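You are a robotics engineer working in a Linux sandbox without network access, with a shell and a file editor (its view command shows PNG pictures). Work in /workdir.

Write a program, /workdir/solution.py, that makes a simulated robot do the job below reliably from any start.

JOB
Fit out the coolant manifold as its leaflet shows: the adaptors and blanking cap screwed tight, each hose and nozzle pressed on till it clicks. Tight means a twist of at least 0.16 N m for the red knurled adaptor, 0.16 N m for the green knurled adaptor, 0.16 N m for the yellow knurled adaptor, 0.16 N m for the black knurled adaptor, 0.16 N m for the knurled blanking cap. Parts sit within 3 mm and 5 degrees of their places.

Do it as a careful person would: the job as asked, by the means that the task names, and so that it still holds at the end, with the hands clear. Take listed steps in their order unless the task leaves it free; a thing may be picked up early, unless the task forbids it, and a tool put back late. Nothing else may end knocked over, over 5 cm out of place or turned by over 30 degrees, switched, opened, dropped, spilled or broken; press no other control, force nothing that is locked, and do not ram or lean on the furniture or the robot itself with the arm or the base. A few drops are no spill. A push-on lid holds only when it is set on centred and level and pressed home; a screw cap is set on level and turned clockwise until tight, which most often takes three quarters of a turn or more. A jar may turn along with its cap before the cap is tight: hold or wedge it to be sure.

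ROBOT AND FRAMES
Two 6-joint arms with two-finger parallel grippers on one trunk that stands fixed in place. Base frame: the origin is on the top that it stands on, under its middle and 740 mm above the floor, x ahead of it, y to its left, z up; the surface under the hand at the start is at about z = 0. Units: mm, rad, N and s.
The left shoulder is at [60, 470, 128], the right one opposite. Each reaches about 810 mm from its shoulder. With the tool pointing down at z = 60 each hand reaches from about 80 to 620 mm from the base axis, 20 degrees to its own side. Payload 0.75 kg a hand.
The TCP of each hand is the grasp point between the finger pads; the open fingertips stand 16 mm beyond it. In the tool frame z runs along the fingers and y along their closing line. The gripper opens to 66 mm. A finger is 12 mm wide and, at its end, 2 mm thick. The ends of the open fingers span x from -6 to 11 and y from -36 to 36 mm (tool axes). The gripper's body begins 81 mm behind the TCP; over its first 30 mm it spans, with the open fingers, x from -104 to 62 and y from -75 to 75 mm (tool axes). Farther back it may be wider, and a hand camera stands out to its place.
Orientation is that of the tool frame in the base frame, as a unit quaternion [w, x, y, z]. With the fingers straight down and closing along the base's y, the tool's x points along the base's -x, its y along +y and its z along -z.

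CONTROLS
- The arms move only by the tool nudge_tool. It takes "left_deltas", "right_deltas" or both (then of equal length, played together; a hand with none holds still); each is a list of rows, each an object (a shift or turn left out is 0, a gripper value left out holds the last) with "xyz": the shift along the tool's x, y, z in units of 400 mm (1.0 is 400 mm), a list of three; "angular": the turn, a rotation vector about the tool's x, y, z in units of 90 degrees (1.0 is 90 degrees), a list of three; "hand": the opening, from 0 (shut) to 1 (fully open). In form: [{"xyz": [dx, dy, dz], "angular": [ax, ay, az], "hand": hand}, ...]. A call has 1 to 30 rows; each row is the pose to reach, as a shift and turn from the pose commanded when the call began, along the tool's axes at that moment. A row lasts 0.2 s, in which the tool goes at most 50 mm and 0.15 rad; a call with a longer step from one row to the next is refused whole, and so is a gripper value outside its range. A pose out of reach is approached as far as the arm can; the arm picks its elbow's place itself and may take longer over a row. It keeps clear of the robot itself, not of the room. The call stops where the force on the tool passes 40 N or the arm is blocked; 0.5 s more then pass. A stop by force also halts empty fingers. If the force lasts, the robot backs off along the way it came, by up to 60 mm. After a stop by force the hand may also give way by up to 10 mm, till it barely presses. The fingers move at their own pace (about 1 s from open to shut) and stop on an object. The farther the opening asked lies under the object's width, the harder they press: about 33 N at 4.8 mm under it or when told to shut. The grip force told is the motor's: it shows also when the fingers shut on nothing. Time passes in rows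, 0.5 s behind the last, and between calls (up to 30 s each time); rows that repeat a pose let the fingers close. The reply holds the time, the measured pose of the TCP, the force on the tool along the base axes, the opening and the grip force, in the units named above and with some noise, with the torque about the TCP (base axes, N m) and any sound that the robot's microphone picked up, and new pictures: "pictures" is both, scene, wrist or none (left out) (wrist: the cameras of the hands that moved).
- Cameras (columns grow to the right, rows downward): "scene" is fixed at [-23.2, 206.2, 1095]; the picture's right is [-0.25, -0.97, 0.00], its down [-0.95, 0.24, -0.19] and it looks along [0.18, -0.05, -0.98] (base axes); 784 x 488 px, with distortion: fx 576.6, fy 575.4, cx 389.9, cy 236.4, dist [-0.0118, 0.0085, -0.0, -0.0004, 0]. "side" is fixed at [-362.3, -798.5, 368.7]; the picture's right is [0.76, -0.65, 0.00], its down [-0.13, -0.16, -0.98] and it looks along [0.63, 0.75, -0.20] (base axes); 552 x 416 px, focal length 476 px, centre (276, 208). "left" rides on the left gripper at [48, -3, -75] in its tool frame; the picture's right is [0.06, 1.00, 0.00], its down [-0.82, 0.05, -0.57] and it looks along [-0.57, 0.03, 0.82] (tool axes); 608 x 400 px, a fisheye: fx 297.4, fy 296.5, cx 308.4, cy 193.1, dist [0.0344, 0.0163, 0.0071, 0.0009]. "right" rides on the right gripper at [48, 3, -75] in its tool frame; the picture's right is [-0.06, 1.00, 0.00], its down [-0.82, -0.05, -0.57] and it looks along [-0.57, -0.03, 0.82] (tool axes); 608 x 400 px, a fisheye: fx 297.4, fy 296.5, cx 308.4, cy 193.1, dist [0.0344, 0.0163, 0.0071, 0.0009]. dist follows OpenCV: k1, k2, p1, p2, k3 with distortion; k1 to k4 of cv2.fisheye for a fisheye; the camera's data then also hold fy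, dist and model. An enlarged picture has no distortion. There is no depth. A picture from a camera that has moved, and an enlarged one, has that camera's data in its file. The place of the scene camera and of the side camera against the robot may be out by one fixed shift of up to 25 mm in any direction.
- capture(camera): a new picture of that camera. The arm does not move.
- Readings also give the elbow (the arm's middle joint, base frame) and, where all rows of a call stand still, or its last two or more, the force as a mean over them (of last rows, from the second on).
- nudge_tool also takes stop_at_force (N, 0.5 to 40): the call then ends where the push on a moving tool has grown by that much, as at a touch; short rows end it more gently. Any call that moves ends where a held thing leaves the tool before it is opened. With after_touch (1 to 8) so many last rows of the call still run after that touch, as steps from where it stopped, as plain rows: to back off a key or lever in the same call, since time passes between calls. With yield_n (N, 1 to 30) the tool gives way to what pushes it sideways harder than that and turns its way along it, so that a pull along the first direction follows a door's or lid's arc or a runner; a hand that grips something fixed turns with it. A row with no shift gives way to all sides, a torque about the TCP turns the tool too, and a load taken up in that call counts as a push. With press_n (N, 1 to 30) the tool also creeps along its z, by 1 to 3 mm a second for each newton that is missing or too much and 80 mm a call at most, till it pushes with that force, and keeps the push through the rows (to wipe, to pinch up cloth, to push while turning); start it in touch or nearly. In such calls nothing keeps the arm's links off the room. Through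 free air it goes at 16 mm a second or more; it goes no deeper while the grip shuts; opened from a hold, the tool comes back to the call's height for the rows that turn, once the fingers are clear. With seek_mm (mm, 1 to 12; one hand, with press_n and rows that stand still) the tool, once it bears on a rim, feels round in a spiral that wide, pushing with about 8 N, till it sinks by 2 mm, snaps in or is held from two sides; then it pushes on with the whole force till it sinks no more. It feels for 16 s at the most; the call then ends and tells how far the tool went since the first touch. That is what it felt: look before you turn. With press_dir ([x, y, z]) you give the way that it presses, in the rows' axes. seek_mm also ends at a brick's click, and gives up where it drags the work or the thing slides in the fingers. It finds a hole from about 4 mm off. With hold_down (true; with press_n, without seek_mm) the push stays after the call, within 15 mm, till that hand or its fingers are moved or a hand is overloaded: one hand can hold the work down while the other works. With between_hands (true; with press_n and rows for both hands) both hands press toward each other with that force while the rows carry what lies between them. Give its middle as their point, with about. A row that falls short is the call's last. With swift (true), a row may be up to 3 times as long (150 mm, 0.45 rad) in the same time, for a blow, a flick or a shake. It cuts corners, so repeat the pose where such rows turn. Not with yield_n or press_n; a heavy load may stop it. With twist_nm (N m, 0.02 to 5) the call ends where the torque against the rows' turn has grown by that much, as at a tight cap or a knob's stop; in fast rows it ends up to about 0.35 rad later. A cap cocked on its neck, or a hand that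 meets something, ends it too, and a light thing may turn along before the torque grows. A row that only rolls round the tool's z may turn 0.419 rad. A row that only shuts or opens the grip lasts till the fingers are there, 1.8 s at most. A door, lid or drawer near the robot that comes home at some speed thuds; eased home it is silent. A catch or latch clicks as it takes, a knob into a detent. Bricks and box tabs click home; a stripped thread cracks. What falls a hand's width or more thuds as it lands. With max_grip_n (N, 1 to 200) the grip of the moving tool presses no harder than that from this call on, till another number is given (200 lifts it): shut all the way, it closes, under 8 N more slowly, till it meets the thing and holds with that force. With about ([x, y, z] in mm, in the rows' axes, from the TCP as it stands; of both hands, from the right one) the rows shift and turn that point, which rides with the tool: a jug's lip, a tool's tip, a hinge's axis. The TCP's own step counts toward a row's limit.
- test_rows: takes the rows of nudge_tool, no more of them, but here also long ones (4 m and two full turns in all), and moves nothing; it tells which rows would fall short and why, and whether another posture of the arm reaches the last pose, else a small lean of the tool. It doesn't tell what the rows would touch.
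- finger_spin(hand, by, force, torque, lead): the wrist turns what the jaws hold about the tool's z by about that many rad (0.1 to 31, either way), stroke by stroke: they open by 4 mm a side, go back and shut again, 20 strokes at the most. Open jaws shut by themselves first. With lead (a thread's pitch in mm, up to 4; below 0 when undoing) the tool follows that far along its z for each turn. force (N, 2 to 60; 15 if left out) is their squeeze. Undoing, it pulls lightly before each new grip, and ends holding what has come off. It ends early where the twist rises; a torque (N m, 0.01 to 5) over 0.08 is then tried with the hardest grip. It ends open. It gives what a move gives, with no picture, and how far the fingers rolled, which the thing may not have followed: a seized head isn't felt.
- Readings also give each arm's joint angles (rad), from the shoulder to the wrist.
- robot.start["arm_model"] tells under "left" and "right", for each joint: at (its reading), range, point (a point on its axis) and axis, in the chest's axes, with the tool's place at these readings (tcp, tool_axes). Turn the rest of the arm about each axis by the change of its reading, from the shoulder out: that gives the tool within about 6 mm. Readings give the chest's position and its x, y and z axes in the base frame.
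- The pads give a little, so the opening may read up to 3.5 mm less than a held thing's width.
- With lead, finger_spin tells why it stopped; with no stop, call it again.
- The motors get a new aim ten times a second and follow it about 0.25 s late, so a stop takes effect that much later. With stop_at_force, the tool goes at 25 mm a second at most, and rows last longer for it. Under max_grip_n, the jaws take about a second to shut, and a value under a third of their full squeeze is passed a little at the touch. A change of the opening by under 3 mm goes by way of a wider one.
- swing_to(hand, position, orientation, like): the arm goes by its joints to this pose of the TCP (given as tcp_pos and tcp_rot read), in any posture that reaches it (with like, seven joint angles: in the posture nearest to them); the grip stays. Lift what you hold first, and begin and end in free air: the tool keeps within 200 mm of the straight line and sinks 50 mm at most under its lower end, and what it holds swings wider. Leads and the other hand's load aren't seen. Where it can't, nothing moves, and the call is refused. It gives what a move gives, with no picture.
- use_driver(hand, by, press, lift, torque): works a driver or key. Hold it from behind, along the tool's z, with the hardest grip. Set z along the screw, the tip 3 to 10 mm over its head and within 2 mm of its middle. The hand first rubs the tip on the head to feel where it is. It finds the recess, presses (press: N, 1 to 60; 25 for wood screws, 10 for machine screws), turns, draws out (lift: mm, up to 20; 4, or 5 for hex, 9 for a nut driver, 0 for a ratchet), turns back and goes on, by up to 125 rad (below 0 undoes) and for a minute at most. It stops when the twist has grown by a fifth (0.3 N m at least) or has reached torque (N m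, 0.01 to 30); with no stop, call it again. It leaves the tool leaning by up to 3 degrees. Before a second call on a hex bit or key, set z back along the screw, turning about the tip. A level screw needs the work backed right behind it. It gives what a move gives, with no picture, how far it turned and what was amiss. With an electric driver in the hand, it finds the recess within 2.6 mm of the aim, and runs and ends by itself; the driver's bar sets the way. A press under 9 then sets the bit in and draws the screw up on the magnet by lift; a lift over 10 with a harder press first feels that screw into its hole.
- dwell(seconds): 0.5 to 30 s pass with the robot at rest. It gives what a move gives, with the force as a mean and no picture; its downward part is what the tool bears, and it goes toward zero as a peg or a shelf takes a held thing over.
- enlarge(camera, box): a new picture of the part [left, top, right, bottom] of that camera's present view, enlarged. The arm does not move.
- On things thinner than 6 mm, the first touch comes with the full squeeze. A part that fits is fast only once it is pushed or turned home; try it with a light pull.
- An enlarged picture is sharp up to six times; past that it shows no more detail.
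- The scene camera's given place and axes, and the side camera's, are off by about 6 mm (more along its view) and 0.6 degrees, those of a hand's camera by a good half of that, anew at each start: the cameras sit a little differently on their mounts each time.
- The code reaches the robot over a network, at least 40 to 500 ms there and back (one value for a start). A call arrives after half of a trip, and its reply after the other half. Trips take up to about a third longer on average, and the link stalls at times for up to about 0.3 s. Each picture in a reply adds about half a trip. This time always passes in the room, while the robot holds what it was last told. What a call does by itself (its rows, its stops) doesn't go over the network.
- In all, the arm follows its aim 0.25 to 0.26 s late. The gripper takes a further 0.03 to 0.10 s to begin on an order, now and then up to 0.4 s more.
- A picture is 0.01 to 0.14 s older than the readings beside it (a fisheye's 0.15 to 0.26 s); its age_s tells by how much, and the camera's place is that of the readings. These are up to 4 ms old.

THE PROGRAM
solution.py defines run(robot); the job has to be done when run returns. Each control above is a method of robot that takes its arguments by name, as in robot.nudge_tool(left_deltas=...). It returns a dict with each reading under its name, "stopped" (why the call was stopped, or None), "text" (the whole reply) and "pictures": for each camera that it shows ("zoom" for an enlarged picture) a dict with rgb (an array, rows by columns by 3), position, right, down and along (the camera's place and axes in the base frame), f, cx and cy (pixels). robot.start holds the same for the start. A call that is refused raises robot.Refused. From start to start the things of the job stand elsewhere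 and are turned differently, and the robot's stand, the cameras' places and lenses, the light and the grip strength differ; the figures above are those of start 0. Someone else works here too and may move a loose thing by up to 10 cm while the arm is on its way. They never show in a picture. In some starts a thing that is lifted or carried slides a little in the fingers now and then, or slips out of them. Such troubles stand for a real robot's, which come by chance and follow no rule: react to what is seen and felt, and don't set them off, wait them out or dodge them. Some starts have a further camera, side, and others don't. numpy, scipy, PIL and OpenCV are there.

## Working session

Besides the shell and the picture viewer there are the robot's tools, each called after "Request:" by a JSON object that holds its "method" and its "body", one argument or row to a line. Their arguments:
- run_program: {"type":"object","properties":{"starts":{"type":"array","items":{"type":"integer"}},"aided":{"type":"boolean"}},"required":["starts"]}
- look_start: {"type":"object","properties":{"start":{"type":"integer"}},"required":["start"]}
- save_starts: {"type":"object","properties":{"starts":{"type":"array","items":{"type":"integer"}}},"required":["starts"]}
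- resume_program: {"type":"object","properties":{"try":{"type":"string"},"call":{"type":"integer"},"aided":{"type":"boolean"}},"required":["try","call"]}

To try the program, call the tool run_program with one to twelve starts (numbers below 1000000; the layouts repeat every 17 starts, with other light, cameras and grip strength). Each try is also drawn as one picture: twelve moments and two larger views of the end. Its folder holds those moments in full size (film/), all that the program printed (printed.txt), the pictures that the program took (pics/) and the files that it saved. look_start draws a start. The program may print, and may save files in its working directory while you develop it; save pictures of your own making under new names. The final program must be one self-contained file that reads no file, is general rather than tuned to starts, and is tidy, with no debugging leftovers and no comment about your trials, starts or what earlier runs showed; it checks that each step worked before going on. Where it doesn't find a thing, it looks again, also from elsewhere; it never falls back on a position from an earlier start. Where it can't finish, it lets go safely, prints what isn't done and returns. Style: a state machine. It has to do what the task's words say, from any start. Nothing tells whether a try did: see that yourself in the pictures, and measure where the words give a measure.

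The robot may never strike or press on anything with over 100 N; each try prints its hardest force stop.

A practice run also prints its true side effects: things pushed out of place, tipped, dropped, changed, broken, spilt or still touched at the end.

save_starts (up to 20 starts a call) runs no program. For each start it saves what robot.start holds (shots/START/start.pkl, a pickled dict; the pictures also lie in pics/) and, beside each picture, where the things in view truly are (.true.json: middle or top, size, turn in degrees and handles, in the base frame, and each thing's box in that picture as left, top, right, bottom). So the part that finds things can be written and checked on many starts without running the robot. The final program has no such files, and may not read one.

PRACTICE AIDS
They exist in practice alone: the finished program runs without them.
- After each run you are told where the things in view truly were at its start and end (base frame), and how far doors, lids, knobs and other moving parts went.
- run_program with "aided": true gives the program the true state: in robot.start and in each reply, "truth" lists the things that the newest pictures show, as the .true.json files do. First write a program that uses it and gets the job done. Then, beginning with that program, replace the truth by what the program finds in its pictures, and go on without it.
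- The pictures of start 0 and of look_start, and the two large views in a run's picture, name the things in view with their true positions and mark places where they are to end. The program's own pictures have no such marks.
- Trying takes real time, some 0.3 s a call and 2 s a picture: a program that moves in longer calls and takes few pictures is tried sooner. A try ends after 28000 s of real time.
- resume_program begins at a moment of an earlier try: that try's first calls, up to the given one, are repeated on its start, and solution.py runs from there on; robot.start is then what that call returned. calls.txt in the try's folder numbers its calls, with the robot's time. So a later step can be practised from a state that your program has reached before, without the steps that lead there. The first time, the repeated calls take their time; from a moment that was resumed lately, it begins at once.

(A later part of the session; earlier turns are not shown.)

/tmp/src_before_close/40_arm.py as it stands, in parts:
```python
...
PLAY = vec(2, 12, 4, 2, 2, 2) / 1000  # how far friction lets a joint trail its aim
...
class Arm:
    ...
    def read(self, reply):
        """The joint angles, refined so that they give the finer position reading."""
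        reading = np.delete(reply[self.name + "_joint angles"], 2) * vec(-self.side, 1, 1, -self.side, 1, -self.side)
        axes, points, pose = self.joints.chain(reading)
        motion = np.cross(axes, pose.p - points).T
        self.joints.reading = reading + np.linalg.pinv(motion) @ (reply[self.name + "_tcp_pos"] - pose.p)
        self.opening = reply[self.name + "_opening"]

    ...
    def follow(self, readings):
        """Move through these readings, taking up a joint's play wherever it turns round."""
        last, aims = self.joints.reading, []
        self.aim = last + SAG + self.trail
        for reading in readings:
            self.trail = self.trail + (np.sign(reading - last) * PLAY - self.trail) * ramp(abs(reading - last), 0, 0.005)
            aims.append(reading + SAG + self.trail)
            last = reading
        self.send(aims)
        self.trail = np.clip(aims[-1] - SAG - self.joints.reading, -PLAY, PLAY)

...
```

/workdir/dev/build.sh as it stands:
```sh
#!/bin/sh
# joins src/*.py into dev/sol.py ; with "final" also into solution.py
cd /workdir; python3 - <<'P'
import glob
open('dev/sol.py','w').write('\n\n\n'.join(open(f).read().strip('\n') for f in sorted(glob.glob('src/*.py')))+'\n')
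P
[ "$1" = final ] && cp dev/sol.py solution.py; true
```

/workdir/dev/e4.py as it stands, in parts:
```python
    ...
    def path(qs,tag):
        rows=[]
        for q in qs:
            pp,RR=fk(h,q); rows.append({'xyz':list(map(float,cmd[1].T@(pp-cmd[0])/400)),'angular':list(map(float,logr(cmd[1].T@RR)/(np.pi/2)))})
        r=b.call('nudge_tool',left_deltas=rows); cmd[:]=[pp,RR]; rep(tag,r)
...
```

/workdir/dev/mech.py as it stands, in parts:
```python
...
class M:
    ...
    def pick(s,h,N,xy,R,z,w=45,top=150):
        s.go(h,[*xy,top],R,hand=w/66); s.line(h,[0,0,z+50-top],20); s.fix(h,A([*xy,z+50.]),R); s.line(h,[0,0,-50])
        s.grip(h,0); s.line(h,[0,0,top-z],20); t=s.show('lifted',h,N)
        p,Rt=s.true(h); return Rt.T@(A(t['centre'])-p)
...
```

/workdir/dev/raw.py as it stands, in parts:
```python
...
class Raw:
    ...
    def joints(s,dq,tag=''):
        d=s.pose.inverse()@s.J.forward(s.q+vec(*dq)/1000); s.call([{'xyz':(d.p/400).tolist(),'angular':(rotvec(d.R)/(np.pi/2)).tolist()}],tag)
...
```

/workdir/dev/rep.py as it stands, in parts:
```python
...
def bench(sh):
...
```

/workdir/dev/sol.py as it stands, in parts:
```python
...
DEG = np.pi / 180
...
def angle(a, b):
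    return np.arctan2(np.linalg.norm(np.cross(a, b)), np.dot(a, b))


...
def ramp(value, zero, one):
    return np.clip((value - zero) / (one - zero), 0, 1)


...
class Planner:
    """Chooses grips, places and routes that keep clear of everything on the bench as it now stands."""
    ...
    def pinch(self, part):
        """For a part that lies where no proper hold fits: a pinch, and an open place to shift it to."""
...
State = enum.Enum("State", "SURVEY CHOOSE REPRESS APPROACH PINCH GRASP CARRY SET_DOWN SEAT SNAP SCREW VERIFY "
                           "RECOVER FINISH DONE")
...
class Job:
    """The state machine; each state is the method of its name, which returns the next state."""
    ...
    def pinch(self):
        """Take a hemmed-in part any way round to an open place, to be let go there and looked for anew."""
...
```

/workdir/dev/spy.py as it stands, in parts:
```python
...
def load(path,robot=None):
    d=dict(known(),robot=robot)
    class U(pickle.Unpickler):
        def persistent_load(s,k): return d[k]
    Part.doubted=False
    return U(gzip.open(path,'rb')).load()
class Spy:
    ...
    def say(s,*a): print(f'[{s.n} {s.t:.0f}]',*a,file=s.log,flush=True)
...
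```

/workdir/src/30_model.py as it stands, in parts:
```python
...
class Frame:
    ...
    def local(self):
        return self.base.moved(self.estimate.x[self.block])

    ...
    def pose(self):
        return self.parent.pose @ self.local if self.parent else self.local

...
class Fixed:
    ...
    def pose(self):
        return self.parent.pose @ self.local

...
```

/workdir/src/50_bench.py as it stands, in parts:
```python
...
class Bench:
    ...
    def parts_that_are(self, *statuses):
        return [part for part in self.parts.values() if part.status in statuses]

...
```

```bash
cd /workdir; cat src/50_bench.py; cat dev/spy.py; cat dev/offall.sh
```

```text
# ---------------------------------------------------------------- finding things

WORK_AREA = vec(30, -400), vec(600, 440)
ON_BENCH = spread((200, 200, 0), (0, 0, 10))


def template_peaks(pictures, colour, height, template, count=1, near_y=None):
    """Where a template, turned a little either way, best fits this colour in the plan view of any picture."""
    xs, ys = np.arange(40, 660, 2.0), np.arange(-540, 480, 2.0)
    points = grid(xs, ys, [height]).reshape(len(xs), len(ys), 3)
    local = grid(np.arange(-150, 151, 2), np.arange(-250, 251, 2), [0])
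    yaws, poses = np.arange(-20, 21, 2) * DEG, []
    scores = np.zeros((len(yaws), len(xs), len(ys)), np.float32)
    for picture in pictures:
        seen = np.array([picture.sees(row) for row in points])
        plan = np.float32(seen * (colour.likeness(sample(picture.lab, picture.project(points))) - 0.25))
        for yaw, best in zip(yaws, scores):
            inside, around = (cv2.filter2D(plan, -1, np.float32(mask / mask.sum()).reshape(151, -1),
                                           borderType=cv2.BORDER_CONSTANT) for mask in template(local @ turn(Z * yaw)))
            np.maximum(best, (inside - around) * (inside > 0.05), out=best)
    if near_y is not None:
        scores[:, :, abs(ys - near_y) > 200] = 0
    for _ in range(count):
        k, i, j = np.unravel_index(scores.argmax(), scores.shape)
        if scores[k, i, j] > 0.3:
            poses.append(Pose(vec(xs[i], ys[j], 0), turn(Z * yaws[k])))
        scores[:, :, abs(ys - ys[j]) < 110] = 0
    return poses


def block_template(block):
    def template(points):
        distance = block.distance(points + block.middle)
        return distance < 0, (distance > 2) & (distance < 12)
    return template


def ports_template(points):
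    nearest = np.clip(np.round(points[:, 1] / PORT_PITCH), -2, 2) * PORT_PITCH
    distance = np.hypot(points[:, 0], points[:, 1] - nearest)
    return distance < 8, (distance > 12) & (distance < 18)


def leaflet_template(points):
    x, y = points[:, 0], abs(points[:, 1])
    return (x > 0) & (x < 24) & (y < 210), (x > -20) & (x < 24) & (y < 235) & ((x < 0) | (y > 215))


def roundness(light, seen):
    """How strongly a plan view has edges in all directions round each place."""
    gx, gy = cv2.Sobel(light, -1, 1, 0) / 8, cv2.Sobel(light, -1, 0, 1) / 8
    keep = cv2.erode(seen.astype(np.uint8), np.ones((3, 3))) / np.maximum(np.hypot(gx, gy), 8)
    xx, xy, yy = (cv2.GaussianBlur(a * b * keep ** 2, (0, 0), 3.2) for a, b in ((gx, gx), (gx, gy), (gy, gy)))
    return np.sqrt(np.maximum((xx + yy) / 2 - np.hypot((xx - yy) / 2, xy), 0))


def sightings(part, pose, pictures):
    return [seen for seen in (Sighting(picture, part.shape, pose, part) for picture in pictures) if seen]


def backing(seen):
    """How many whole views some sightings add up to, and the share of their outlines that is confirmed."""
    weights = np.array([min(s.scale, 1.5) * len(s.points) for s in seen])
    views = sum(len(s.points) / s.whole for s in seen)
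    return views, weights @ [s.support() for s in seen] / weights.sum() if seen else 0.0


def bore_shown(part, pose, pictures):
    """How strongly the pictures speak for, or against, a hole in the foot of a part with this pose."""
    return sum((seen.find_edges(1.2)[1] - 0.4) @ (np.linalg.norm(seen.points - pose.p, axis=1) < 8)
               for seen in sightings(part, pose, pictures))


def scan(part, pose, pictures, shifts):
    """The best of these shifts over the bench for a pose, with its score."""
    total, weights = np.zeros(len(shifts)), 0.3
    for seen in sightings(part, pose, pictures):
        pixels = seen.picture.project(seen.middle + shifts) - seen.picture.project(seen.middle)
        weight = min(seen.scale, 1.5) * len(seen.points) / seen.whole
        total, weights = total + weight * seen.scores(pixels, 1.5 * seen.scale), weights + weight
    return total.max() / weights, pose.shifted(shifts[total.argmax()])


def best_views(spot, pictures):
    probe = spot + grid([-8, 8], [-8, 8], [0, 10])
    worth = [picture.sees(probe).mean() * min(picture.lens.focal[0] / np.linalg.norm(spot - picture.pose.p), 1.4)
             for picture in pictures]
    return [pictures[k] for k in np.argsort(worth)[::-1][:7] if worth[k] > 0.15]


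class Match:
    """A pose for a part, refined against several pictures, and how well they bear it out."""

    def __init__(self, part, pose, pictures, sigma):
        shape, correction = part.shape, np.zeros(6)
        centred = Pose(pose.apply(shape.middle), pose.R)
        for reach in (3, 2, 2, 1.5, 1.2):
            h, b = np.diag(sigma ** -2), -correction / sigma ** 2
            for seen in sightings(part, pose, pictures):
                about = twist_map(-seen.middle)
                h_twist, b_twist = seen.equations(*seen.find_edges(reach), 0.6 * reach)
                h, b = h + about.T @ h_twist @ about, b + about.T @ b_twist
            correction += np.linalg.solve(h, b)
            pose = centred.moved(correction) @ Pose(-shape.middle)
        self.part, self.shape, self.pose = part, shape, pose
        seen = sightings(part, pose, pictures)
        self.views, self.support = backing(seen)
        rarity = np.interp(angle(pose.axis, Z) / DEG, [5, 10, 125, 150], [0, 0.05, 0.05, 0.15])
        weight = np.mean([s.whole for s in seen]) ** 0.3 * np.sqrt(ramp(self.views, 0, 2.5)) if seen else 3.0
        self.evidence = (self.support - 0.4 - rarity) * weight
        self.doubtful = angle(pose.axis, Z) > 10 * DEG or self.views < 2 or self.support < 0.68

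    def overlaps(self, other):
        core = self.pose.apply(self.shape.spheres[0])
        return other.shape.distance(other.pose.local(core)).min() < 1


class Bench:
    """Everything on the bench, as the pictures have shown it."""

    def __init__(self, link):
        self.estimate = Estimate()
        self.arms = [Arm(link, self.estimate, name) for name in ("left", "right")]
        self.scene_camera = self.manifold = self.wheel_board = self.leaflet = None
        self.ports, self.boards, self.pegs, self.labels, self.fixtures = [], [], [], [], []
        self.fixtures += self.fixed_on(Frame(self.estimate, Pose(np.zeros(3)), np.zeros(6)), ON_ROBOT_STAND)
        self.parts = {name: Part(self.estimate, name, column, level)
                      for column, (_, stack) in enumerate(LEAFLET) for level, name in enumerate(stack)}

    @staticmethod
    def fixed_on(parent, entries):
        return [Fixed(shape, Pose(place), parent) for shape, place in entries]

    def parts_that_are(self, *statuses):
        return [part for part in self.parts.values() if part.status in statuses]

    def nearest_arm(self, point):
        return min(self.arms, key=lambda arm: np.linalg.norm(arm.joints.shoulder - point))

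    def carrier(self, part):
        """The port or the part that a part goes onto."""
        return self.parts[LEAFLET[part.column][1][part.level - 1]] if part.level else self.ports[part.column]

    def is_due(self, part):
        return part.level == 0 or self.carrier(part).status == "fitted"

    def seat(self, part, screwed=0.0):
        """A part's pose on its carrier, in the carrier's frame."""
        return Pose(Z * (self.carrier(part).shape.height - part.overlap - screwed))

    def seat_pose(self, part):
        return self.carrier(part).pose @ self.seat(part)

    def on_seat(self, part, pose):
        """Whether a part with this pose would sit on its carrier."""
        return self.is_due(part) and np.linalg.norm(pose.p - self.seat_pose(part).p + 2 * Z) < 6

    def as_fitted(self, part):
        """A part's shape at the place where it is to end."""
        if part.level:
            return Fixed(part.shape, self.seat(part), self.as_fitted(self.carrier(part)))
        return Fixed(part.shape, self.seat(part, THREAD_LENGTH), self.carrier(part))

    def top(self, part):
        """The height of a part's top, with whatever is fitted on it."""
        stack = [part] + [other for other in self.parts_that_are("fitted") if other.parent is part]
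        return max(each.pose.apply(each.shape.skin)[:, 2].max() for each in stack)

    def solids(self):
        return self.fixtures + self.boards + self.pegs + self.parts_that_are("loose", "seated", "fitted")

    def things(self):
        return self.solids() + self.labels + self.parts_that_are("held")

    def scene_picture(self, shots):
        view = top_view(shots)
        if self.scene_camera is None:
            self.scene_camera = Frame(self.estimate, camera_pose(view), spread(18, 0.6))
        picture = Picture(view, self.scene_camera)
        picture.robot_spheres = [arm.spheres() for arm in self.arms]
        return picture

    def absorb(self, picture, searches=3):
        """Fit the model to a picture, old or new."""
        for thing in self.boards + self.parts_that_are("loose"):
            self.estimate.loosen(thing.block, spread((0.15, 0.15, 0), 0))
        things, arm = self.things(), picture.arm
        if arm:
            reading = arm.joints.reading
            arm.recall(picture)
            self.estimate.loosen(arm.joints.block, np.full(6, 0.02 * DEG))
            things += [arm.fingers] * (picture.opening > FULL_OPENING - 1)
        absorb(self.estimate, picture, things, searches)
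        if arm:
            arm.joints.reading = reading

    def refit(self, pictures):
        """Go over pictures again, now that their poses are roughly known."""
        self.estimate.forget()
        for picture in pictures:
            self.absorb(picture, searches=0)

    def find_fixtures(self, pictures):
        """Enter the manifold, the boards and the leaflets, as far as they are missing and the pictures show them."""
        if not self.manifold:
            for pose in template_peaks(pictures, BRASS, 44, ports_template):
                self.add_manifold(pose)
        if len(self.boards) < 2:
            for pose in template_peaks(pictures, BEIGE, 12, block_template(BOARD), count=2):
                if all(abs(pose.p[1] - board.pose.p[1]) > 110 for board in self.boards):
                    self.boards.append(Thing(self.estimate, BOARD, pose, ON_BENCH))
                    self.pegs += self.fixed_on(self.boards[-1], ON_BOARD)
        if not self.wheel_board:
            for pose in template_peaks(pictures, BROWN, 12, block_template(WHEEL_BOARD)):
                self.wheel_board = board = Thing(self.estimate, WHEEL_BOARD, pose, ON_BENCH)
                self.fixtures += [board, Fixed(SHEET, WHEEL_SHEET_EDGE @ SHEET_LEAN, board)]
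                self.fixtures += self.fixed_on(board, ON_WHEEL_BOARD)
        if self.manifold and not self.leaflet:
            for pose in template_peaks(pictures, PAPER, 2, leaflet_template, near_y=self.manifold.pose.p[1]):
                self.leaflet = Fixed(SHEET, self.manifold.pose.inverse() @ pose @ SHEET_LEAN, self.manifold)
                self.fixtures.append(self.leaflet)

    def add_manifold(self, pose):
        self.manifold = Thing(self.estimate, MANIFOLD, pose, ON_BENCH)
        for k, (colour, _) in enumerate(LEAFLET):
            y = (2 - k) * PORT_PITCH
            self.ports.append(Thing(self.estimate, PORT, Pose(vec(0, y, MANIFOLD.height)),
                                    spread((0.1, 0.3, 0), 0), self.manifold))
            if colour:
                self.labels.append(Fixed(Label(colour), Pose(vec(-20.5, y, 17)), self.manifold))
        self.fixtures += [self.manifold] + self.ports + self.fixed_on(self.manifold, ON_MANIFOLD)

    def floor(self, point):
        """The height of what a part at this point would stand on."""
        on_board = any(board.shape.distance(board.pose.local(vec(*point[:2], 6))) < 0 for board in self.boards)
        return MANIFOLD.height if point[2] > MANIFOLD.height else BOARD.height if on_board else 0.0

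    def spots(self, colour, pictures, on_manifold=False):
        """Free places where the pictures show this colour or, for grey, anything round; the clearest first."""
        xs, ys = (np.arange(low, high, 3.0) for low, high in zip(*WORK_AREA))
        points = grid(xs, ys, [12 + MANIFOLD.height * on_manifold]).reshape(len(xs), len(ys), 3)
        total, weights = 0, 0.2
        for picture in pictures:
            seen = np.array([picture.sees(row) for row in points])
            lab = sample(picture.lab, picture.project(points))
            shown = (2 * roundness(lab[..., 0], seen) if colour is GREY
                     else cv2.GaussianBlur(colour.likeness(lab), (0, 0), 1.5))
            nearness = picture.lens.focal[0] / np.linalg.norm(points - picture.pose.p, axis=-1)
            weight = seen * np.minimum(nearness, 1.2) ** 2
            total, weights = total + weight * shown, weights + weight
        presence = total / weights
        if on_manifold:
            presence *= MANIFOLD.distance(self.manifold.pose.local(points)) < 14
        for thing in self.fixtures + self.parts_that_are("loose", "seated", "fitted"):
            presence *= thing.shape.distance(thing.pose.local(points)) > 3
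        spots = []
        while presence.max() > 0.2 and len(spots) < 12:
            spots.append(points[np.unravel_index(presence.argmax(), presence.shape)])
            presence[np.linalg.norm(points - spots[-1], axis=-1) < 24] = 0
        return spots

    def resting(self, shape, spot, yaw, slant):
        """The pose of a shape that has toppled towards yaw, by so many degrees, with its bulk over a spot."""
        axis = heading(yaw) * np.sin(slant * DEG) + Z * np.cos(slant * DEG)
        foot = spot - axis * shape.bulk
        return Pose(vec(*foot[:2], self.floor(spot) + shape.depth(axis)), align(Z, axis))

    def match(self, part, spot, pictures, toppled):
        """The best pose of a part near a spot: upright, or else leaning, lying or upside down."""
        shape, steps = part.shape, np.arange(-14, 15, 2.0)
        if not toppled:
            poses = [Pose(vec(*spot[:2], z)) for z in {self.floor(spot + 14 * heading(a)) for a in range(6)}]
            poses = [scan(part, pose, pictures, grid(steps, steps, [0]))[1] for pose in poses]
            return max((Match(part, pose, pictures, spread((6, 6, 1), 1)) for pose in poses),
                       key=lambda match: match.evidence)
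        tried = []
        for slant, count in [(25, 8), (shape.lying, 24 if part.level else 16)] + [(179, 1)] * (shape.height < 40):
            for yaw in np.arange(count) * 2 * np.pi / count:
                shifts = grid(steps * max(1.0, shape.height / 45), steps, [0]) @ turn(Z * yaw).T
                tried.append(scan(part, self.resting(shape, spot, yaw, slant), pictures[:4], shifts))
        tried.sort(key=lambda entry: -entry[0])
        return max((Match(part, pose, pictures, spread((6, 6, 4), 12)) for _, pose in tried[:6 + 18 * part.doubted]),
                   key=lambda match: match.evidence)

    def find_parts(self, pictures, colours=(RED, GREEN, ORANGE, YELLOW, BLUE, BLACK, GREY)):
        """Look for the lost parts, also where they last were and on their carriers; returns the matches."""
        found = []
        for colour in colours:
            lost = [part for part in self.parts_that_are("lost") if part.shape.colour is colour]
            if not lost or not self.manifold:
                continue
            for picture in pictures:
                picture.put_in_view(self.things())
            spots = self.spots(colour, pictures)
            if any(part.tries for part in lost if part.searches):
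                spots = self.spots(colour, pictures, on_manifold=True)[:2] + spots
            options = {part: [Match(part, pose, best_views(pose.apply(part.shape.middle), pictures), spread(3, 3))
                              for pose in [part.pose] + [self.seat_pose(part)] * (part.tries > 0)] for part in lost}
            for toppled in (False, True):
                promise = []
                for spot in spots:
                    views = best_views(spot, pictures)
                    for part in lost:
                        options[part].append(self.match(part, spot, views, toppled))
                    promise.append(max(options[part][-1].support for part in lost))
                if colour is BLACK:  # shadows are as dark, but have no part's outline
                    spots = [spots[k] for k in np.argsort(promise)[::-1]]
                chosen = self.assign(options)
                sure = [match for match in chosen if match.support > 0.82]
                spots = [spot for spot in spots
                         if all(match.shape.distance(match.pose.local(spot)) > 10 for match in sure)]
                spots = spots[:(3 + 2 * max(part.searches for part in lost)) * (len(lost) - len(sure))]
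            for match in chosen:
                self.set_down(match.part, match.pose, 200)
            found += chosen
        return found

    def assign(self, options):
        """The set of matches, one to a part at most and none in another's place, with the most evidence."""
        shortlists, taken = [], self.fixtures + self.parts_that_are("loose", "seated", "fitted")
        for part, matches in options.items():
            fair = [match for match in matches if match.support > 0.43 + 0.05 * part.doubted and match.views > 0.6
                    and (self.on_seat(part, match.pose) or not any(match.overlaps(other) for other in taken))]
            shortlists.append(sorted(fair, key=lambda match: -match.evidence)[:6] + [None])
        sets = [[match for match in choice if match] for choice in itertools.product(*shortlists)]
        sets.sort(key=lambda chosen: -sum(match.evidence for match in chosen))
        return next(chosen for chosen in sets
                    if not any(a.overlaps(b) for a, b in itertools.combinations(chosen, 2)))

    def reverse_cap(self, pictures):
        """The cap's outline is alike either way round: turn it in the model if its bore shows at the other end."""
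        cap = self.parts["blanking cap"]
        other_way = cap.pose @ Pose(Z * cap.shape.height, turn(X * np.pi))
        wrong = cap.status == "loose" and bore_shown(cap, other_way, pictures) > bore_shown(cap, cap.pose, pictures) + 4
        if wrong:
            self.set_down(cap, other_way, 2)
        return wrong

    def set_down(self, part, pose, doubt):
        """Enter a part as standing free; in the pose that it rests in, or on its carrier, if it is nearly so."""
        shape, middle = part.shape, pose.apply(part.shape.middle)
        part.status, on_end = "loose", abs(pose.axis[2]) > np.cos(7 * DEG)
        lying = self.resting(shape, pose.apply(Z * shape.bulk), np.arctan2(pose.axis[1], pose.axis[0]), shape.lying)
        levels = [z for z in vec(0, BOARD.height, MANIFOLD.height) + shape.height / 2 if abs(middle[2] - z) < 3]
        if on_end and levels:
            flat = Pose(vec(*middle[:2], levels[0]), align(Z, Z * np.sign(pose.axis[2]))) @ Pose(-shape.middle)
            part.place(flat, spread((doubt, doubt, 0.2), (0.2, 0.2, 0)))
        elif on_end and self.on_seat(part, pose):
            self.set_on(part)
        elif angle(pose.axis, lying.axis) < 8 * DEG and np.linalg.norm(pose.p - lying.p) < 4:
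            part.place(lying, spread((doubt, doubt, 0.4), (1.5, 1.5, 6)))
        else:
            sunk = max(shape.depth(pose.axis) - pose.p[2], 0)
            part.place(pose.shifted(Z * sunk), spread((doubt, doubt, 1.5), 6))

    def set_on(self, part):
        part.status = "seated"
        part.place(self.seat(part), spread(1, 2), self.carrier(part))

    def fit_on(self, part):
        screwed = 0.0 if part.level else THREAD_LENGTH
        part.status = "fitted"
        part.place(self.seat(part, screwed), spread((0.3, 0.3, 0.3 + screwed / 4), 0.5), self.carrier(part))
# development wrapper: logs states, calls and (aided) truth against the estimate
import sys,time,pickle,traceback,os,gzip,resource; sys.path.insert(0,'/workdir/dev')
import sol
from sol import *
np.set_printoptions(precision=1,suppress=True,linewidth=200)
def tname(n): return n.replace('knurled ','')
_assign=Bench.assign
def _assign2(b,options):
    ch=_assign(b,options)
    for m in ch: m.part.match=m
    return ch
if not hasattr(Bench,'hooked'): Bench.assign=_assign2; Bench.hooked=True
def known():
    d={k:v for k,v in vars(sol).items() if isinstance(v,(Colour,Lathe,Block))}; d.update({'S:'+k:v for k,v in SHAPES.items()}); return d
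def dump(obj,path):
    ids={id(v):k for k,v in known().items()}
    class P(pickle.Pickler):
        def persistent_id(s,o): return 'robot' if isinstance(o,Spy) else ids.get(id(o))
    with gzip.open(path,'wb',1) as f: P(f).dump(obj)
def load(path,robot=None):
    d=dict(known(),robot=robot)
    class U(pickle.Unpickler):
        def persistent_load(s,k): return d[k]
    Part.doubted=False
    return U(gzip.open(path,'rb')).load()
class Spy:
    def __init__(s,r): s.r=r; s.start=r.start; s.Refused=r.Refused; s.n=0; s.truth={}; s.fresh={}; s.t=0; s.log=open('log.txt','w'); s.moves=[]; s.shot=None
    def say(s,*a): print(f'[{s.n} {s.t:.0f}]',*a,file=s.log,flush=True)
    def __getattr__(s,name):
        def f(**kw):
            s.n+=1; r=getattr(s.r,name)(**kw); s.t=r.get('time',s.t)
            if 'truth' in r: s.fresh={tname(t['name']):t for t in r['truth']}; s.truth.update(s.fresh)
            if name!='nudge_tool' and 'heard' in r['text']: s.say('   reply',name,[l for l in r['text'].split('\n') if 'heard' in l])
            if name=='nudge_tool':
                h='left' if 'left_deltas' in kw else 'right'
                s.moves.append((s.n,h,kw,{k:v for k,v in r.items() if k.startswith(h) or k in('time','stopped')}))
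                extra=[l for l in r['text'].split('\n') if l.strip() and not l.startswith(('left_','right_','chest','time','left joints','right joints','stop'))]
                if extra or r['stopped']: s.say('   reply',(r['stopped'] or '')[:75],' | '.join(extra)[:200])
            return r
        return f
def start_number(): return int(os.getcwd().split('start')[-1])
def run(robot,only=None,stop=None,resume=None,keep=True,made=None,drop=0,seed=0,made_shift=0):
    sol.print=lambda *a: say('PRINT',*a) or (str(a[0]).startswith('Not done') and (only or stop) or print(str(a[0])[:110]))
    spy=Spy(robot); t0=time.time(); say=spy.say; box={}
    def wrap_state(n):
        f=getattr(Job,n)
        def g(job):
            b=job.bench
            if n=='choose': dump((job,spy.truth),f'state{spy.n:04d}.gz')
            say(n.upper(),job.part.name if job.part and n!='choose' else '',*(['real %.0f'%(time.time()-t0)] if n=='choose' else []))
            try: r=f(job)
            except (Trouble,spy.Refused) as e: say('TROUBLE',e); raise
            if n=='survey':
                say(' found',[(p.name,p.status,round(float(p.match.support),2) if hasattr(p,'match') else 0,round(angle(p.pose.axis,Z)/DEG)) for p in b.parts.values() if p.status in('lost','loose') and (p.status=='lost' or p.match.support<.65 or angle(p.pose.axis,Z)>.1)])
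                for p in b.parts_that_are('lost','loose','seated'):
                    t=spy.truth.get(p.name)
                    if t and (p.status=='lost' or p.tries or np.linalg.norm(p.middle-t['centre'])>14): say('  where',p.name,p.status,p.middle,'t%.0f'%(angle(p.pose.axis,Z)/DEG),'true',t['centre'],t['tilt'])
                for p in b.parts.values():
                    if only and p.name not in only: p.tries=99
            if n in('choose','repress') and r is State.APPROACH:
                k,u=job.pick,job.put
                say(' plan',job.part.name,k.arm.name,'at',job.part.pose.p,'tilt %.0f'%(angle(job.part.pose.axis,Z)/DEG),'lean %.0f'%(np.arctan2(-k.local.axis[0],-k.local.axis[2])/DEG),'h %.0f'%np.linalg.norm(k.local.p-CONTACT),'open',k.opening,'cost %.1f %.1f'%(k.cost,u.cost),'fit' if u.onto_carrier or u is k else ('bench',u.target.p,round(angle(u.target.axis,Z)/DEG)))
            if n=='grasp': say(' opening',job.arm.opening)
            if n=='screw': say(' turned %.1f'%job.part.turned)
            if stop and stop(job,n): return State.DONE
            return r
        setattr(Job,n,g)
    for st in State:
        if st is not State.DONE: wrap_state(st.name.lower())
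    absorb0=Bench.absorb
    def absorb2(b,pic,**kw):
        job=box['job']; p=job.part
        if not p: return absorb0(b,pic,**kw)
        before=p.local if p.status=='held' else None; was=p.middle
        if keep: dump((job,spy.truth,pic.lab.astype(np.float16),{k:v for k,v in vars(pic).items() if k!='lab'}),f'look{spy.n:04d}.gz')
        absorb0(b,pic)
        v,sh=support(pic,p); msg=f'  look v{v:.2f} s{sh:.2f}'
        if before: msg+=f' inhand {p.local.p} d{p.local.p-before.p} ax{p.local.axis[:2]/DEG}'
        t=spy.fresh.get(p.name)
        if t:
            ref=[(q.middle-spy.truth[q.name]['centre'],np.linalg.norm(q.middle-p.middle)) for q in b.parts_that_are('loose','fitted') if q is not p and q.name in spy.truth]
            w=np.array([1/(30+d)**2*(np.linalg.norm(e)<14) for e,d in ref]); off=w@np.array([e for e,_ in ref])/w.sum()
            msg+=f" err{p.middle-off-t['centre']} tilt {angle(p.pose.axis,Z)/DEG:.1f}/{t['tilt']} z{t['centre'][2]:.0f}"+(f" yaw{t['yaw']:.0f}" if p.level==0 and p.status in('seated','fitted') else '')
        low=[(q.name,round(float(a),2),round(float(c),2)) for q in b.parts_that_are('loose','fitted') for a,c in [support(pic,q)] if a>.5 and c<.45 and q is not p]
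        say(msg,low or '')
        from off import draw
        cv2.imwrite(f'k{spy.n:04d}.jpg',draw(pic,b.things(),1))
    Bench.absorb=absorb2
    lower,settle=Arm.lower,Arm.settle
    def lower2(a,tool,point=CONTACT,**kw):
        n=spy.n; k=len(spy.moves); z=a.tool.pose.p[2]; off=z-a.joints.forward(a.joints.reading).p[2]; g=lower(a,tool,point,**kw)
        say(f'  lower n{spy.n-n}',a.tool.pose.apply(point)-tool.apply(point),'ax%.1f'%(angle(a.tool.pose.axis,tool.axis)/DEG),np.array([z]+[m[3][a.name+'_tcp_pos'][2]+off for m in spy.moves[k:]])-tool.p[2])
        return g
    def settle2(a,tool,tolerance,point=CONTACT):
        n=spy.n; e=a.tool.pose.apply(point)-tool.apply(point); settle(a,tool,tolerance,point)
        if spy.n>n: say(f'  settle{tolerance} n{spy.n-n}',e,'->',a.tool.pose.apply(point)-tool.apply(point),'ax%.1f'%(angle(a.tool.pose.axis,tool.axis)/DEG))
    Arm.lower,Arm.settle=lower2,settle2
    twist,tighten,tw=Arm.twist,Job.tighten,[]
    def twist2(a,by): tw.append(twist(a,by)); return tw[-1]
    def tighten2(job):
        del tw[:]; p=job.arm.tool.pose.p; r=tighten(job); say('  tighten from %.1f'%job.part.turned,' '.join('%.2f'%t for t in tw),'=%.2f'%r,'moved',job.arm.tool.pose.p-p); return r
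    Arm.twist,Job.tighten=twist2,tighten2
    if drop:
        rng=np.random.default_rng([start_number(),seed]); dropped=set(); travel,carry=Arm.travel,Job.carry; armed=[]
        def travel2(a,postures):
            if not armed or a is not armed[0]: return travel(a,postures)
            armed.pop(); rows=[a.joints.reading]
            for q in postures: rows+=a.joints.between(rows[-1],q,32,.1)+[q]
            k=int(rng.integers(1,len(rows))); k0=max(k-3,0); nudge=Arm.nudge
            if k0: a.follow(rows[1:k0+1])
            Arm.nudge=lambda s,r,**o: nudge(s,[dict(x,hand=.6) for x in r],**o)
            try: a.follow(rows[k0+1:k+2])
            finally: Arm.nudge=nudge
            say('TESTDROP row',k,'of',len(rows),'at',a.tool.pose.p); a.grip(0); raise Trouble('test drop')
        def carry2(job):
            if job.part.name not in dropped and rng.random()<drop: armed.append(job.arm)
            dropped.add(job.part.name); return carry(job)
        Arm.travel,Job.carry=travel2,carry2
    if made is not None:
        spy.start=dict(spy.dwell(seconds=.5),pictures={c:spy.capture(camera=c)['pictures'][c] for c in('left','right')}); add=Bench.add_manifold
        def add2(b,pose):
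            add(b,pose@Pose(Y*54*made_shift))
            for n in made: b.fit_on(b.parts[n]); box['job'].link.clicks+=b.parts[n].level>0
        Bench.add_manifold=add2
    if resume:
        job,spy.truth=load(resume,spy); first=[1]; sv=Job.survey
        def once(job):
            if first: first.pop(); return State.CHOOSE
            return sv(job)
        Job.survey=once
    else: job=Job(spy)
    box['job']=job
    try: job.run()
    except Exception: say(traceback.format_exc()); print(traceback.format_exc()[-900:])
    finally: pickle.dump(spy.moves,open('moves.pkl','wb'))
    print('calls',spy.n,'t',spy.t,'real %.0f'%(time.time()-t0),'fitted',len(job.bench.parts_that_are('fitted')),'clicks',job.link.clicks,'pops',job.link.pops,'MB',resource.getrusage(0).ru_maxrss//1024)
cd /workdir; dev/build.sh; export OMP_NUM_THREADS=1 OPENBLAS_NUM_THREADS=1; (python3 dev/off.py 17 18 19 20 21 22 23 24 25 > /tmp/a.txt 2>&1 &  python3 dev/off.py 26 27 28 29 30 31 32 33 > /tmp/b.txt 2>&1; wait); cat /tmp/a.txt /tmp/b.txt
```

```bash
cd /workdir; python3 - <<'P'
p='src/40_arm.py'; s=open(p).read()
old="""            self.trail = self.trail + (np.sign(reading - last) * PLAY - self.trail) * ramp(abs(reading - last), 0, 0.005)
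"""
new="""            step = reading - last
            self.trail = self.trail + (np.sign(step) * PLAY - self.trail) * ramp(abs(step), 0, 0.005)
"""
assert old in s; open(p,'w').write(s.replace(old,new))
P
awk 'length>120{print FILENAME": "FNR}' src/*.py; time sh dev/offall.sh
```

```text
17 fx48 51s scale 1.006 yaw -0.1 mad [0.1 0.1 0.3] 
18 fx48 85s scale 1.005 yaw 0.6 mad [0.1 0.3 0.4] 
19 fx48 72s scale 1.007 yaw 0.6 mad [0.2 0.1 0.3] 
20 fx48 54s scale 1.005 yaw -0.4 mad [0.1 0.1 0.4] 
21 fx48 54s scale 1.007 yaw 0.4 mad [0.2 0.1 0.2] 
22 fx48 52s scale 1.005 yaw 0.0 mad [0.1 0.1 0.3] 
23 fx48 54s scale 1.005 yaw 0.2 mad [0.2 0.1 0.3] 
24 fx48 58s scale 1.004 yaw 0.6 mad [0.1 0.1 0.2] 
25 fx48 50s scale 1.005 yaw 0.4 mad [0.1 0.3 0.4] 
26 fx48 68s scale 1.005 yaw 0.2 mad [0.1 0.1 0.4] 
27 fx48 55s scale 1.006 yaw 0.4 mad [0.2 0.2 0.2] 
28 fx48 57s scale 1.004 yaw 0.4 mad [0.1 0.1 0.3] 
29 fx48 64s scale 1.005 yaw 0.0 mad [0.1 0.1 0.3] 
30 fx48 63s scale 1.005 yaw -0.8 mad [0.1 0.2 0.4] 
31 fx48 53s scale 1.006 yaw 0.4 mad [0.1 0.2 0.4] 
32 fx48 47s scale 1.005 yaw -0.2 mad [0.1 0.2 0.3] 
33 fx48 53s scale 1.007 yaw 0.3 mad [0.1 0.2 0.3] 
real	8m51.764s
user	16m15.141s
sys	0m1.399s
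```

```bash
cd /workdir; grep -nE "SURVEY|CHOOSE|TROUBLE|plan|where|found|RECOVER" runs/041_start81/log.txt | head -70; ls runs/041_start81/state*; sed -n 255,268p runs/041_start81/calls.txt | cut -c1-200
```

```text
1:[0 0] SURVEY 
2:[57 150]  found [('needle nozzle', 'loose', 0.72, 104), ('black adaptor', 'loose', 0.77, 30)]
3:[57 150] CHOOSE  real 518
4:[57 150]  plan red adaptor left at [222.8 -36.7   0.2] tilt 0 lean -0 h 10 open 46.0 cost 0.3 0.0 fit
34:[151 318] CHOOSE  real 701
35:[151 318]  plan green adaptor left at [498.4  47.6  -0. ] tilt 0 lean -15 h 10 open 46.0 cost 0.6 0.3 fit
65:[244 461] CHOOSE  real 863
66:[244 461]  plan blanking cap left at [417.9  -3.4  -0.5] tilt 0 lean 15 h 10 open 46.0 cost 0.6 0.3 fit
79:[262 484] TROUBLE stopped in row 5 (left hand): the held thing left the tool; the commanded pose is now the measured one
81:[262 484] RECOVER blanking cap
82:[264 488] SURVEY 
83:[324 643]  found [('needle nozzle', 'loose', 0.75, 104), ('blanking cap', 'loose', 0.52, 104), ('black adaptor', 'loose', 0.78, 30)]
84:[324 643]   where blanking cap loose [ 346.5 -159.    12.7] t104 true [345.0, -151.0, 13.0] 89
85:[324 643] CHOOSE  real 1124
86:[324 643]  plan flare nozzle right at [ 268.5 -117.     0.4] tilt 0 lean -0 h 10 open 47.4 cost 0.2 0.5 ('bench', array([245., -75.,   0.]), 0)
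103:[355 708] CHOOSE  real 1190
104:[355 708] CHOOSE  real 1191
105:[355 708] CHOOSE  real 1191
106:[355 708] CHOOSE  real 1192
107:[355 708]  plan yellow adaptor right at [166.4  64.    0.3] tilt 0 lean -0 h 10 open 46.0 cost 0.2 0.0 fit
137:[434 821] CHOOSE  real 1313
138:[434 821]  plan black adaptor left at [332.8 297.9   5.8] tilt 30 lean -30 h 10 open 46.0 cost 0.4 0.9 fit
167:[523 960] CHOOSE  real 1449
168:[523 960] CHOOSE  real 1449
169:[523 960] CHOOSE  real 1450
170:[523 960] CHOOSE  real 1450
171:[523 960] CHOOSE  real 1451
172:[523 960] CHOOSE  real 1451
173:[523 960] CHOOSE  real 1452
174:[523 960]  plan short hose right at [476.2 -10.1  -0.1] tilt 0 lean 15 h 10 open 41.5 cost 0.8 0.5 fit
196:[568 1010] CHOOSE  real 1510
197:[568 1010]  plan long hose right at [213.4  17.7   0.1] tilt 0 lean -0 h 10 open 41.5 cost 0.2 0.2 fit
219:[608 1054] CHOOSE  real 1558
220:[608 1054]  plan longest hose right at [ 442.6 -215.9   12.1] tilt 0 lean 30 h 25 open 41.5 cost 1.3 1.0 fit
233:[628 1085] TROUBLE it can't be made out in the fingers
235:[628 1085] RECOVER longest hose
239:[632 1092] TROUBLE it can't be made out in the fingers
241:[632 1092] RECOVER longest hose
245:[636 1097] TROUBLE it can't be made out in the fingers
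247:[636 1097] RECOVER longest hose
251:[641 1107] TROUBLE it can't be made out in the fingers
253:[641 1107] RECOVER longest hose
255:[659 1126] SURVEY 
256:[721 1285]  found [('longest hose', 'loose', 0.85, 90), ('needle nozzle', 'loose', 0.72, 104), ('blanking cap', 'loose', 0.58, 105)]
257:[721 1285]   where longest hose loose [251.2  40.6  10.3] t90 true [249.0, 43.0, 10.0] 90
258:[721 1285]   where blanking cap loose [ 346.9 -159.5   14.6] t105 true [345.0, -152.0, 13.0] 89
259:[721 1285]   where flare nozzle loose [245.5 -73.3  18.4] t0 true [246.0, -70.0, 18.0] 0
260:[721 1285] CHOOSE  real 1872
261:[721 1285]  plan longest hose right at [203.7  34.2  10.5] tilt 90 lean 90 h 10 open 41.5 cost 0.2 7.7 ('bench', array([176.1, -11.4,  10.8]), 90)
277:[753 1354] CHOOSE  real 1930
278:[753 1354]  plan longest hose left at [176.9 -13.9   9.8] tilt 90 lean 45 h 10 open 41.5 cost 1.8 1.8 fit
299:[792 1406] CHOOSE  real 1989
300:[792 1406]  plan medium hose right at [ 275.3 -211.9   12.2] tilt 0 lean 15 h 25 open 41.5 cost 0.7 0.6 fit
322:[834 1457] CHOOSE  real 2045
323:[834 1457]  plan flare nozzle right at [246.  -72.7   0.4] tilt 0 lean -0 h 10 open 47.4 cost 0.2 0.1 fit
345:[878 1506] CHOOSE  real 2120
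347:[878 1506]  plan short hose right at [336.1 -38.5  64.8] tilt 0 lean -45 h 10 open 41.5 cost 1.9 1.9 fit
359:[898 1535] CHOOSE  real 2150
360:[898 1535]  plan needle nozzle right at [ 511.3 -222.1   12.4] tilt 104 lean 120 h 10 open 41.5 cost 0.9 8.5 ('bench', array([187.9, -66. ,  14.1]), 104)
376:[929 1578] CHOOSE  real 2200
377:[929 1578]  plan needle nozzle left at [190.1 -66.   12. ] tilt 104 lean 60 h 10 open 41.5 cost 1.7 2.7 ('bench', array([187.6, -40.5,   2.2]), 12)
393:[962 1630] CHOOSE  real 2266
394:[962 1630]  plan needle nozzle left at [190.5 -39.8  -0.1] tilt 0 lean -0 h 10 open 41.5 cost 0.2 0.2 fit
417:[998 1671] CHOOSE  real 2320
419:[998 1671]  plan medium hose left at [337.9  69.8  63.9] tilt 0 lean 30 h 10 open 41.5 cost 1.1 1.1 fit
432:[1017 1704] CHOOSE  real 2357
433:[1017 1704]  plan stub nozzle right at [ 163.5 -177.3   -0.3] tilt 0 lean -0 h 10 open 41.6 cost 0.2 0.2 fit
454:[1053 1747] CHOOSE  real 2414
456:[1053 1747]  plan long hose right at [334.9 -92.8  64.5] tilt 0 lean -0 h 25 open 41.5 cost 0.5 0.5 fit
469:[1070 1769] CHOOSE  real 2437
runs/041_start81/state0057.gz
runs/041_start81/state0151.gz
runs/041_start81/state0244.gz
runs/041_start81/state0324.gz
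runs/041_start81/state0355.gz
runs/041_start81/state0434.gz
runs/041_start81/state0523.gz
runs/041_start81/state0568.gz
runs/041_start81/state0608.gz
runs/041_start81/state0721.gz
runs/041_start81/state0753.gz
runs/041_start81/state0792.gz
runs/041_start81/state0834.gz
runs/041_start81/state0878.gz
runs/041_start81/state0898.gz
runs/041_start81/state0929.gz
runs/041_start81/state0962.gz
runs/041_start81/state0998.gz
runs/041_start81/state1017.gz
runs/041_start81/state1053.gz
runs/041_start81/state1070.gz
runs/041_start81/state1109.gz
runs/041_start81/state1129.gz
255 475.1 s nudge_tool
256 475.9 s nudge_tool
257 476.7 s nudge_tool
258 477.5 s nudge_tool
259 479.1 s nudge_tool
260 481.3 s nudge_tool
261 481.4 s capture
262 483.9 s nudge_tool
263 485.5 s nudge_tool
264 488.1 s nudge_tool
265 492.7 s nudge_tool
266 492.8 s capture
267 493.0 s enlarge
268 493.1 s enlarge
```

```bash
cd /workdir; python3 - <<'P'
p='dev/spy.py'; s=open(p).read()
s=s.replace("seed=0,made_shift=0):","seed=0,made_shift=0,lose=None,pinch=False):")
s=s.replace("""        job,spy.truth=load(resume,spy); first=[1]; sv=Job.survey
""","""        job,spy.truth=load(resume,spy); first=[1]; sv=Job.survey
        if lose:
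            first=[]; r=spy.dwell(seconds=.5); job.parked=set(); job.part=None
            for a in job.bench.arms: a.read(r); a.aim=a.joints.reading
            for n in lose: job.bench.parts[n].status='lost'; job.bench.parts[n].tries=1
""")
s=s.replace("""    if made is not None:
""","""    if pinch:
        choose0=Job.choose; done=set()
        def choose2(job):
            for p in job.bench.parts_that_are('loose'):
                if p.name not in done and (angle(p.pose.axis,Z)>50*DEG or p.name in pinch):
                    done.add(p.name); job.troubles_in_hand=0; job.pick,job.put=Planner(job.bench).pinch(p)
                    say('TESTPINCH',p.name,bool(job.pick) and (job.pick.arm.name,job.pick.opening,job.pick.cost,job.pick.local.p,job.pick.local.axis,job.put.target.p))
                    if job.pick: job.part=p; return State.APPROACH
            return choose0(job)
        Job.choose=choose2
    if made is not None:
""")
open(p,'w').write(s)
P
dev/build.sh
cat > solution.py <<'P'
import sys; sys.path.insert(0,'/workdir/dev'); import spy, sol
def run(robot): spy.run(robot, resume='/workdir/runs/041_start81/state0244.gz', lose=['blanking cap'], stop=lambda job,n: job.troubles>=6 or job.bench.parts['blanking cap'].status=='fitted' and n=='verify')
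P
```

```text
(no output)
```

Request:
{"method": "resume_program", "body": {
  "try": "041_start81",
  "call": 264,
  "aided": true
}}

```text
start 81: the program ran to its end; ended at 1692 s after 626 calls; force stops 0; side effects: none; picture: runs/042_start81/film.png
truly, at the start (base frame, mm): red knurled adaptor middle [222.0, -34.0, 16.0], turned -57.0 degrees; longest hose middle [444.0, -208.0, 60.0], turned -98.0 degrees; cone nozzle middle [433.0, -41.0, 18.0], turned 13.0 degrees; green knurled adaptor middle [495.0, 54.0, 16.0], turned 56.0 degrees; medium hose middle [278.0, -207.0, 42.0], turned 68.0 degrees; needle nozzle middle [537.0, -219.0, 8.0], turned 131.0 degrees; yellow knurled adaptor middle [164.0, 65.0, 16.0], turned 154.0 degrees; short hose middle [474.0, -3.0, 22.0], turned -160.0 degrees; flare nozzle middle [269.0, -113.0, 18.0], turned -152.0 degrees; black knurled adaptor middle [325.0, 309.0, 20.0], turned 57.0 degrees; long hose middle [213.0, 20.0, 39.0], turned -158.0 degrees; stub nozzle middle [166.0, -175.0, 12.0], turned 102.0 degrees; knurled blanking cap middle [416.0, 2.0, 9.0], turned 59.0 degrees; fittings board middle [363.0, 229.0, 9.0], turned -96.0 degrees; hose board middle [351.0, -226.0, 10.0], turned -98.0 degrees; red spacer middle [290.0, -385.0, 21.0], turned -90.0 degrees
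truly, at the end (base frame, mm): red knurled adaptor middle [335.0, 128.0, 58.0], turned -180.0 degrees; longest hose middle [443.0, -209.0, 60.0], turned -97.0 degrees; cone nozzle middle [439.0, -85.0, 18.0], turned 27.0 degrees; green knurled adaptor middle [335.0, 74.0, 58.0], turned 176.0 degrees; medium hose middle [277.0, -209.0, 42.0], turned 68.0 degrees; needle nozzle middle [537.0, -219.0, 8.0], turned 131.0 degrees; yellow knurled adaptor middle [335.0, -34.0, 58.0], turned 135.0 degrees; short hose middle [474.0, -3.0, 22.0], turned -160.0 degrees; flare nozzle middle [235.0, -71.0, 18.0], turned 156.0 degrees; black knurled adaptor middle [335.0, -88.0, 58.0], turned -102.0 degrees; long hose middle [213.0, 20.0, 39.0], turned -158.0 degrees; stub nozzle middle [166.0, -175.0, 12.0], turned 102.0 degrees; knurled blanking cap middle [335.0, 20.0, 51.0], turned 170.0 degrees; fittings board middle [363.0, 229.0, 9.0], turned -96.0 degrees; hose board middle [350.0, -227.0, 10.0], turned -97.0 degrees; blue spacer middle [290.0, -465.0, 20.0], turned -90.0 degrees
grasp, blanking cap: the fingers didn't close on it
calls 626 t 1692.0 real 1913 fitted 5 clicks 0 pops 0 MB 273
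```

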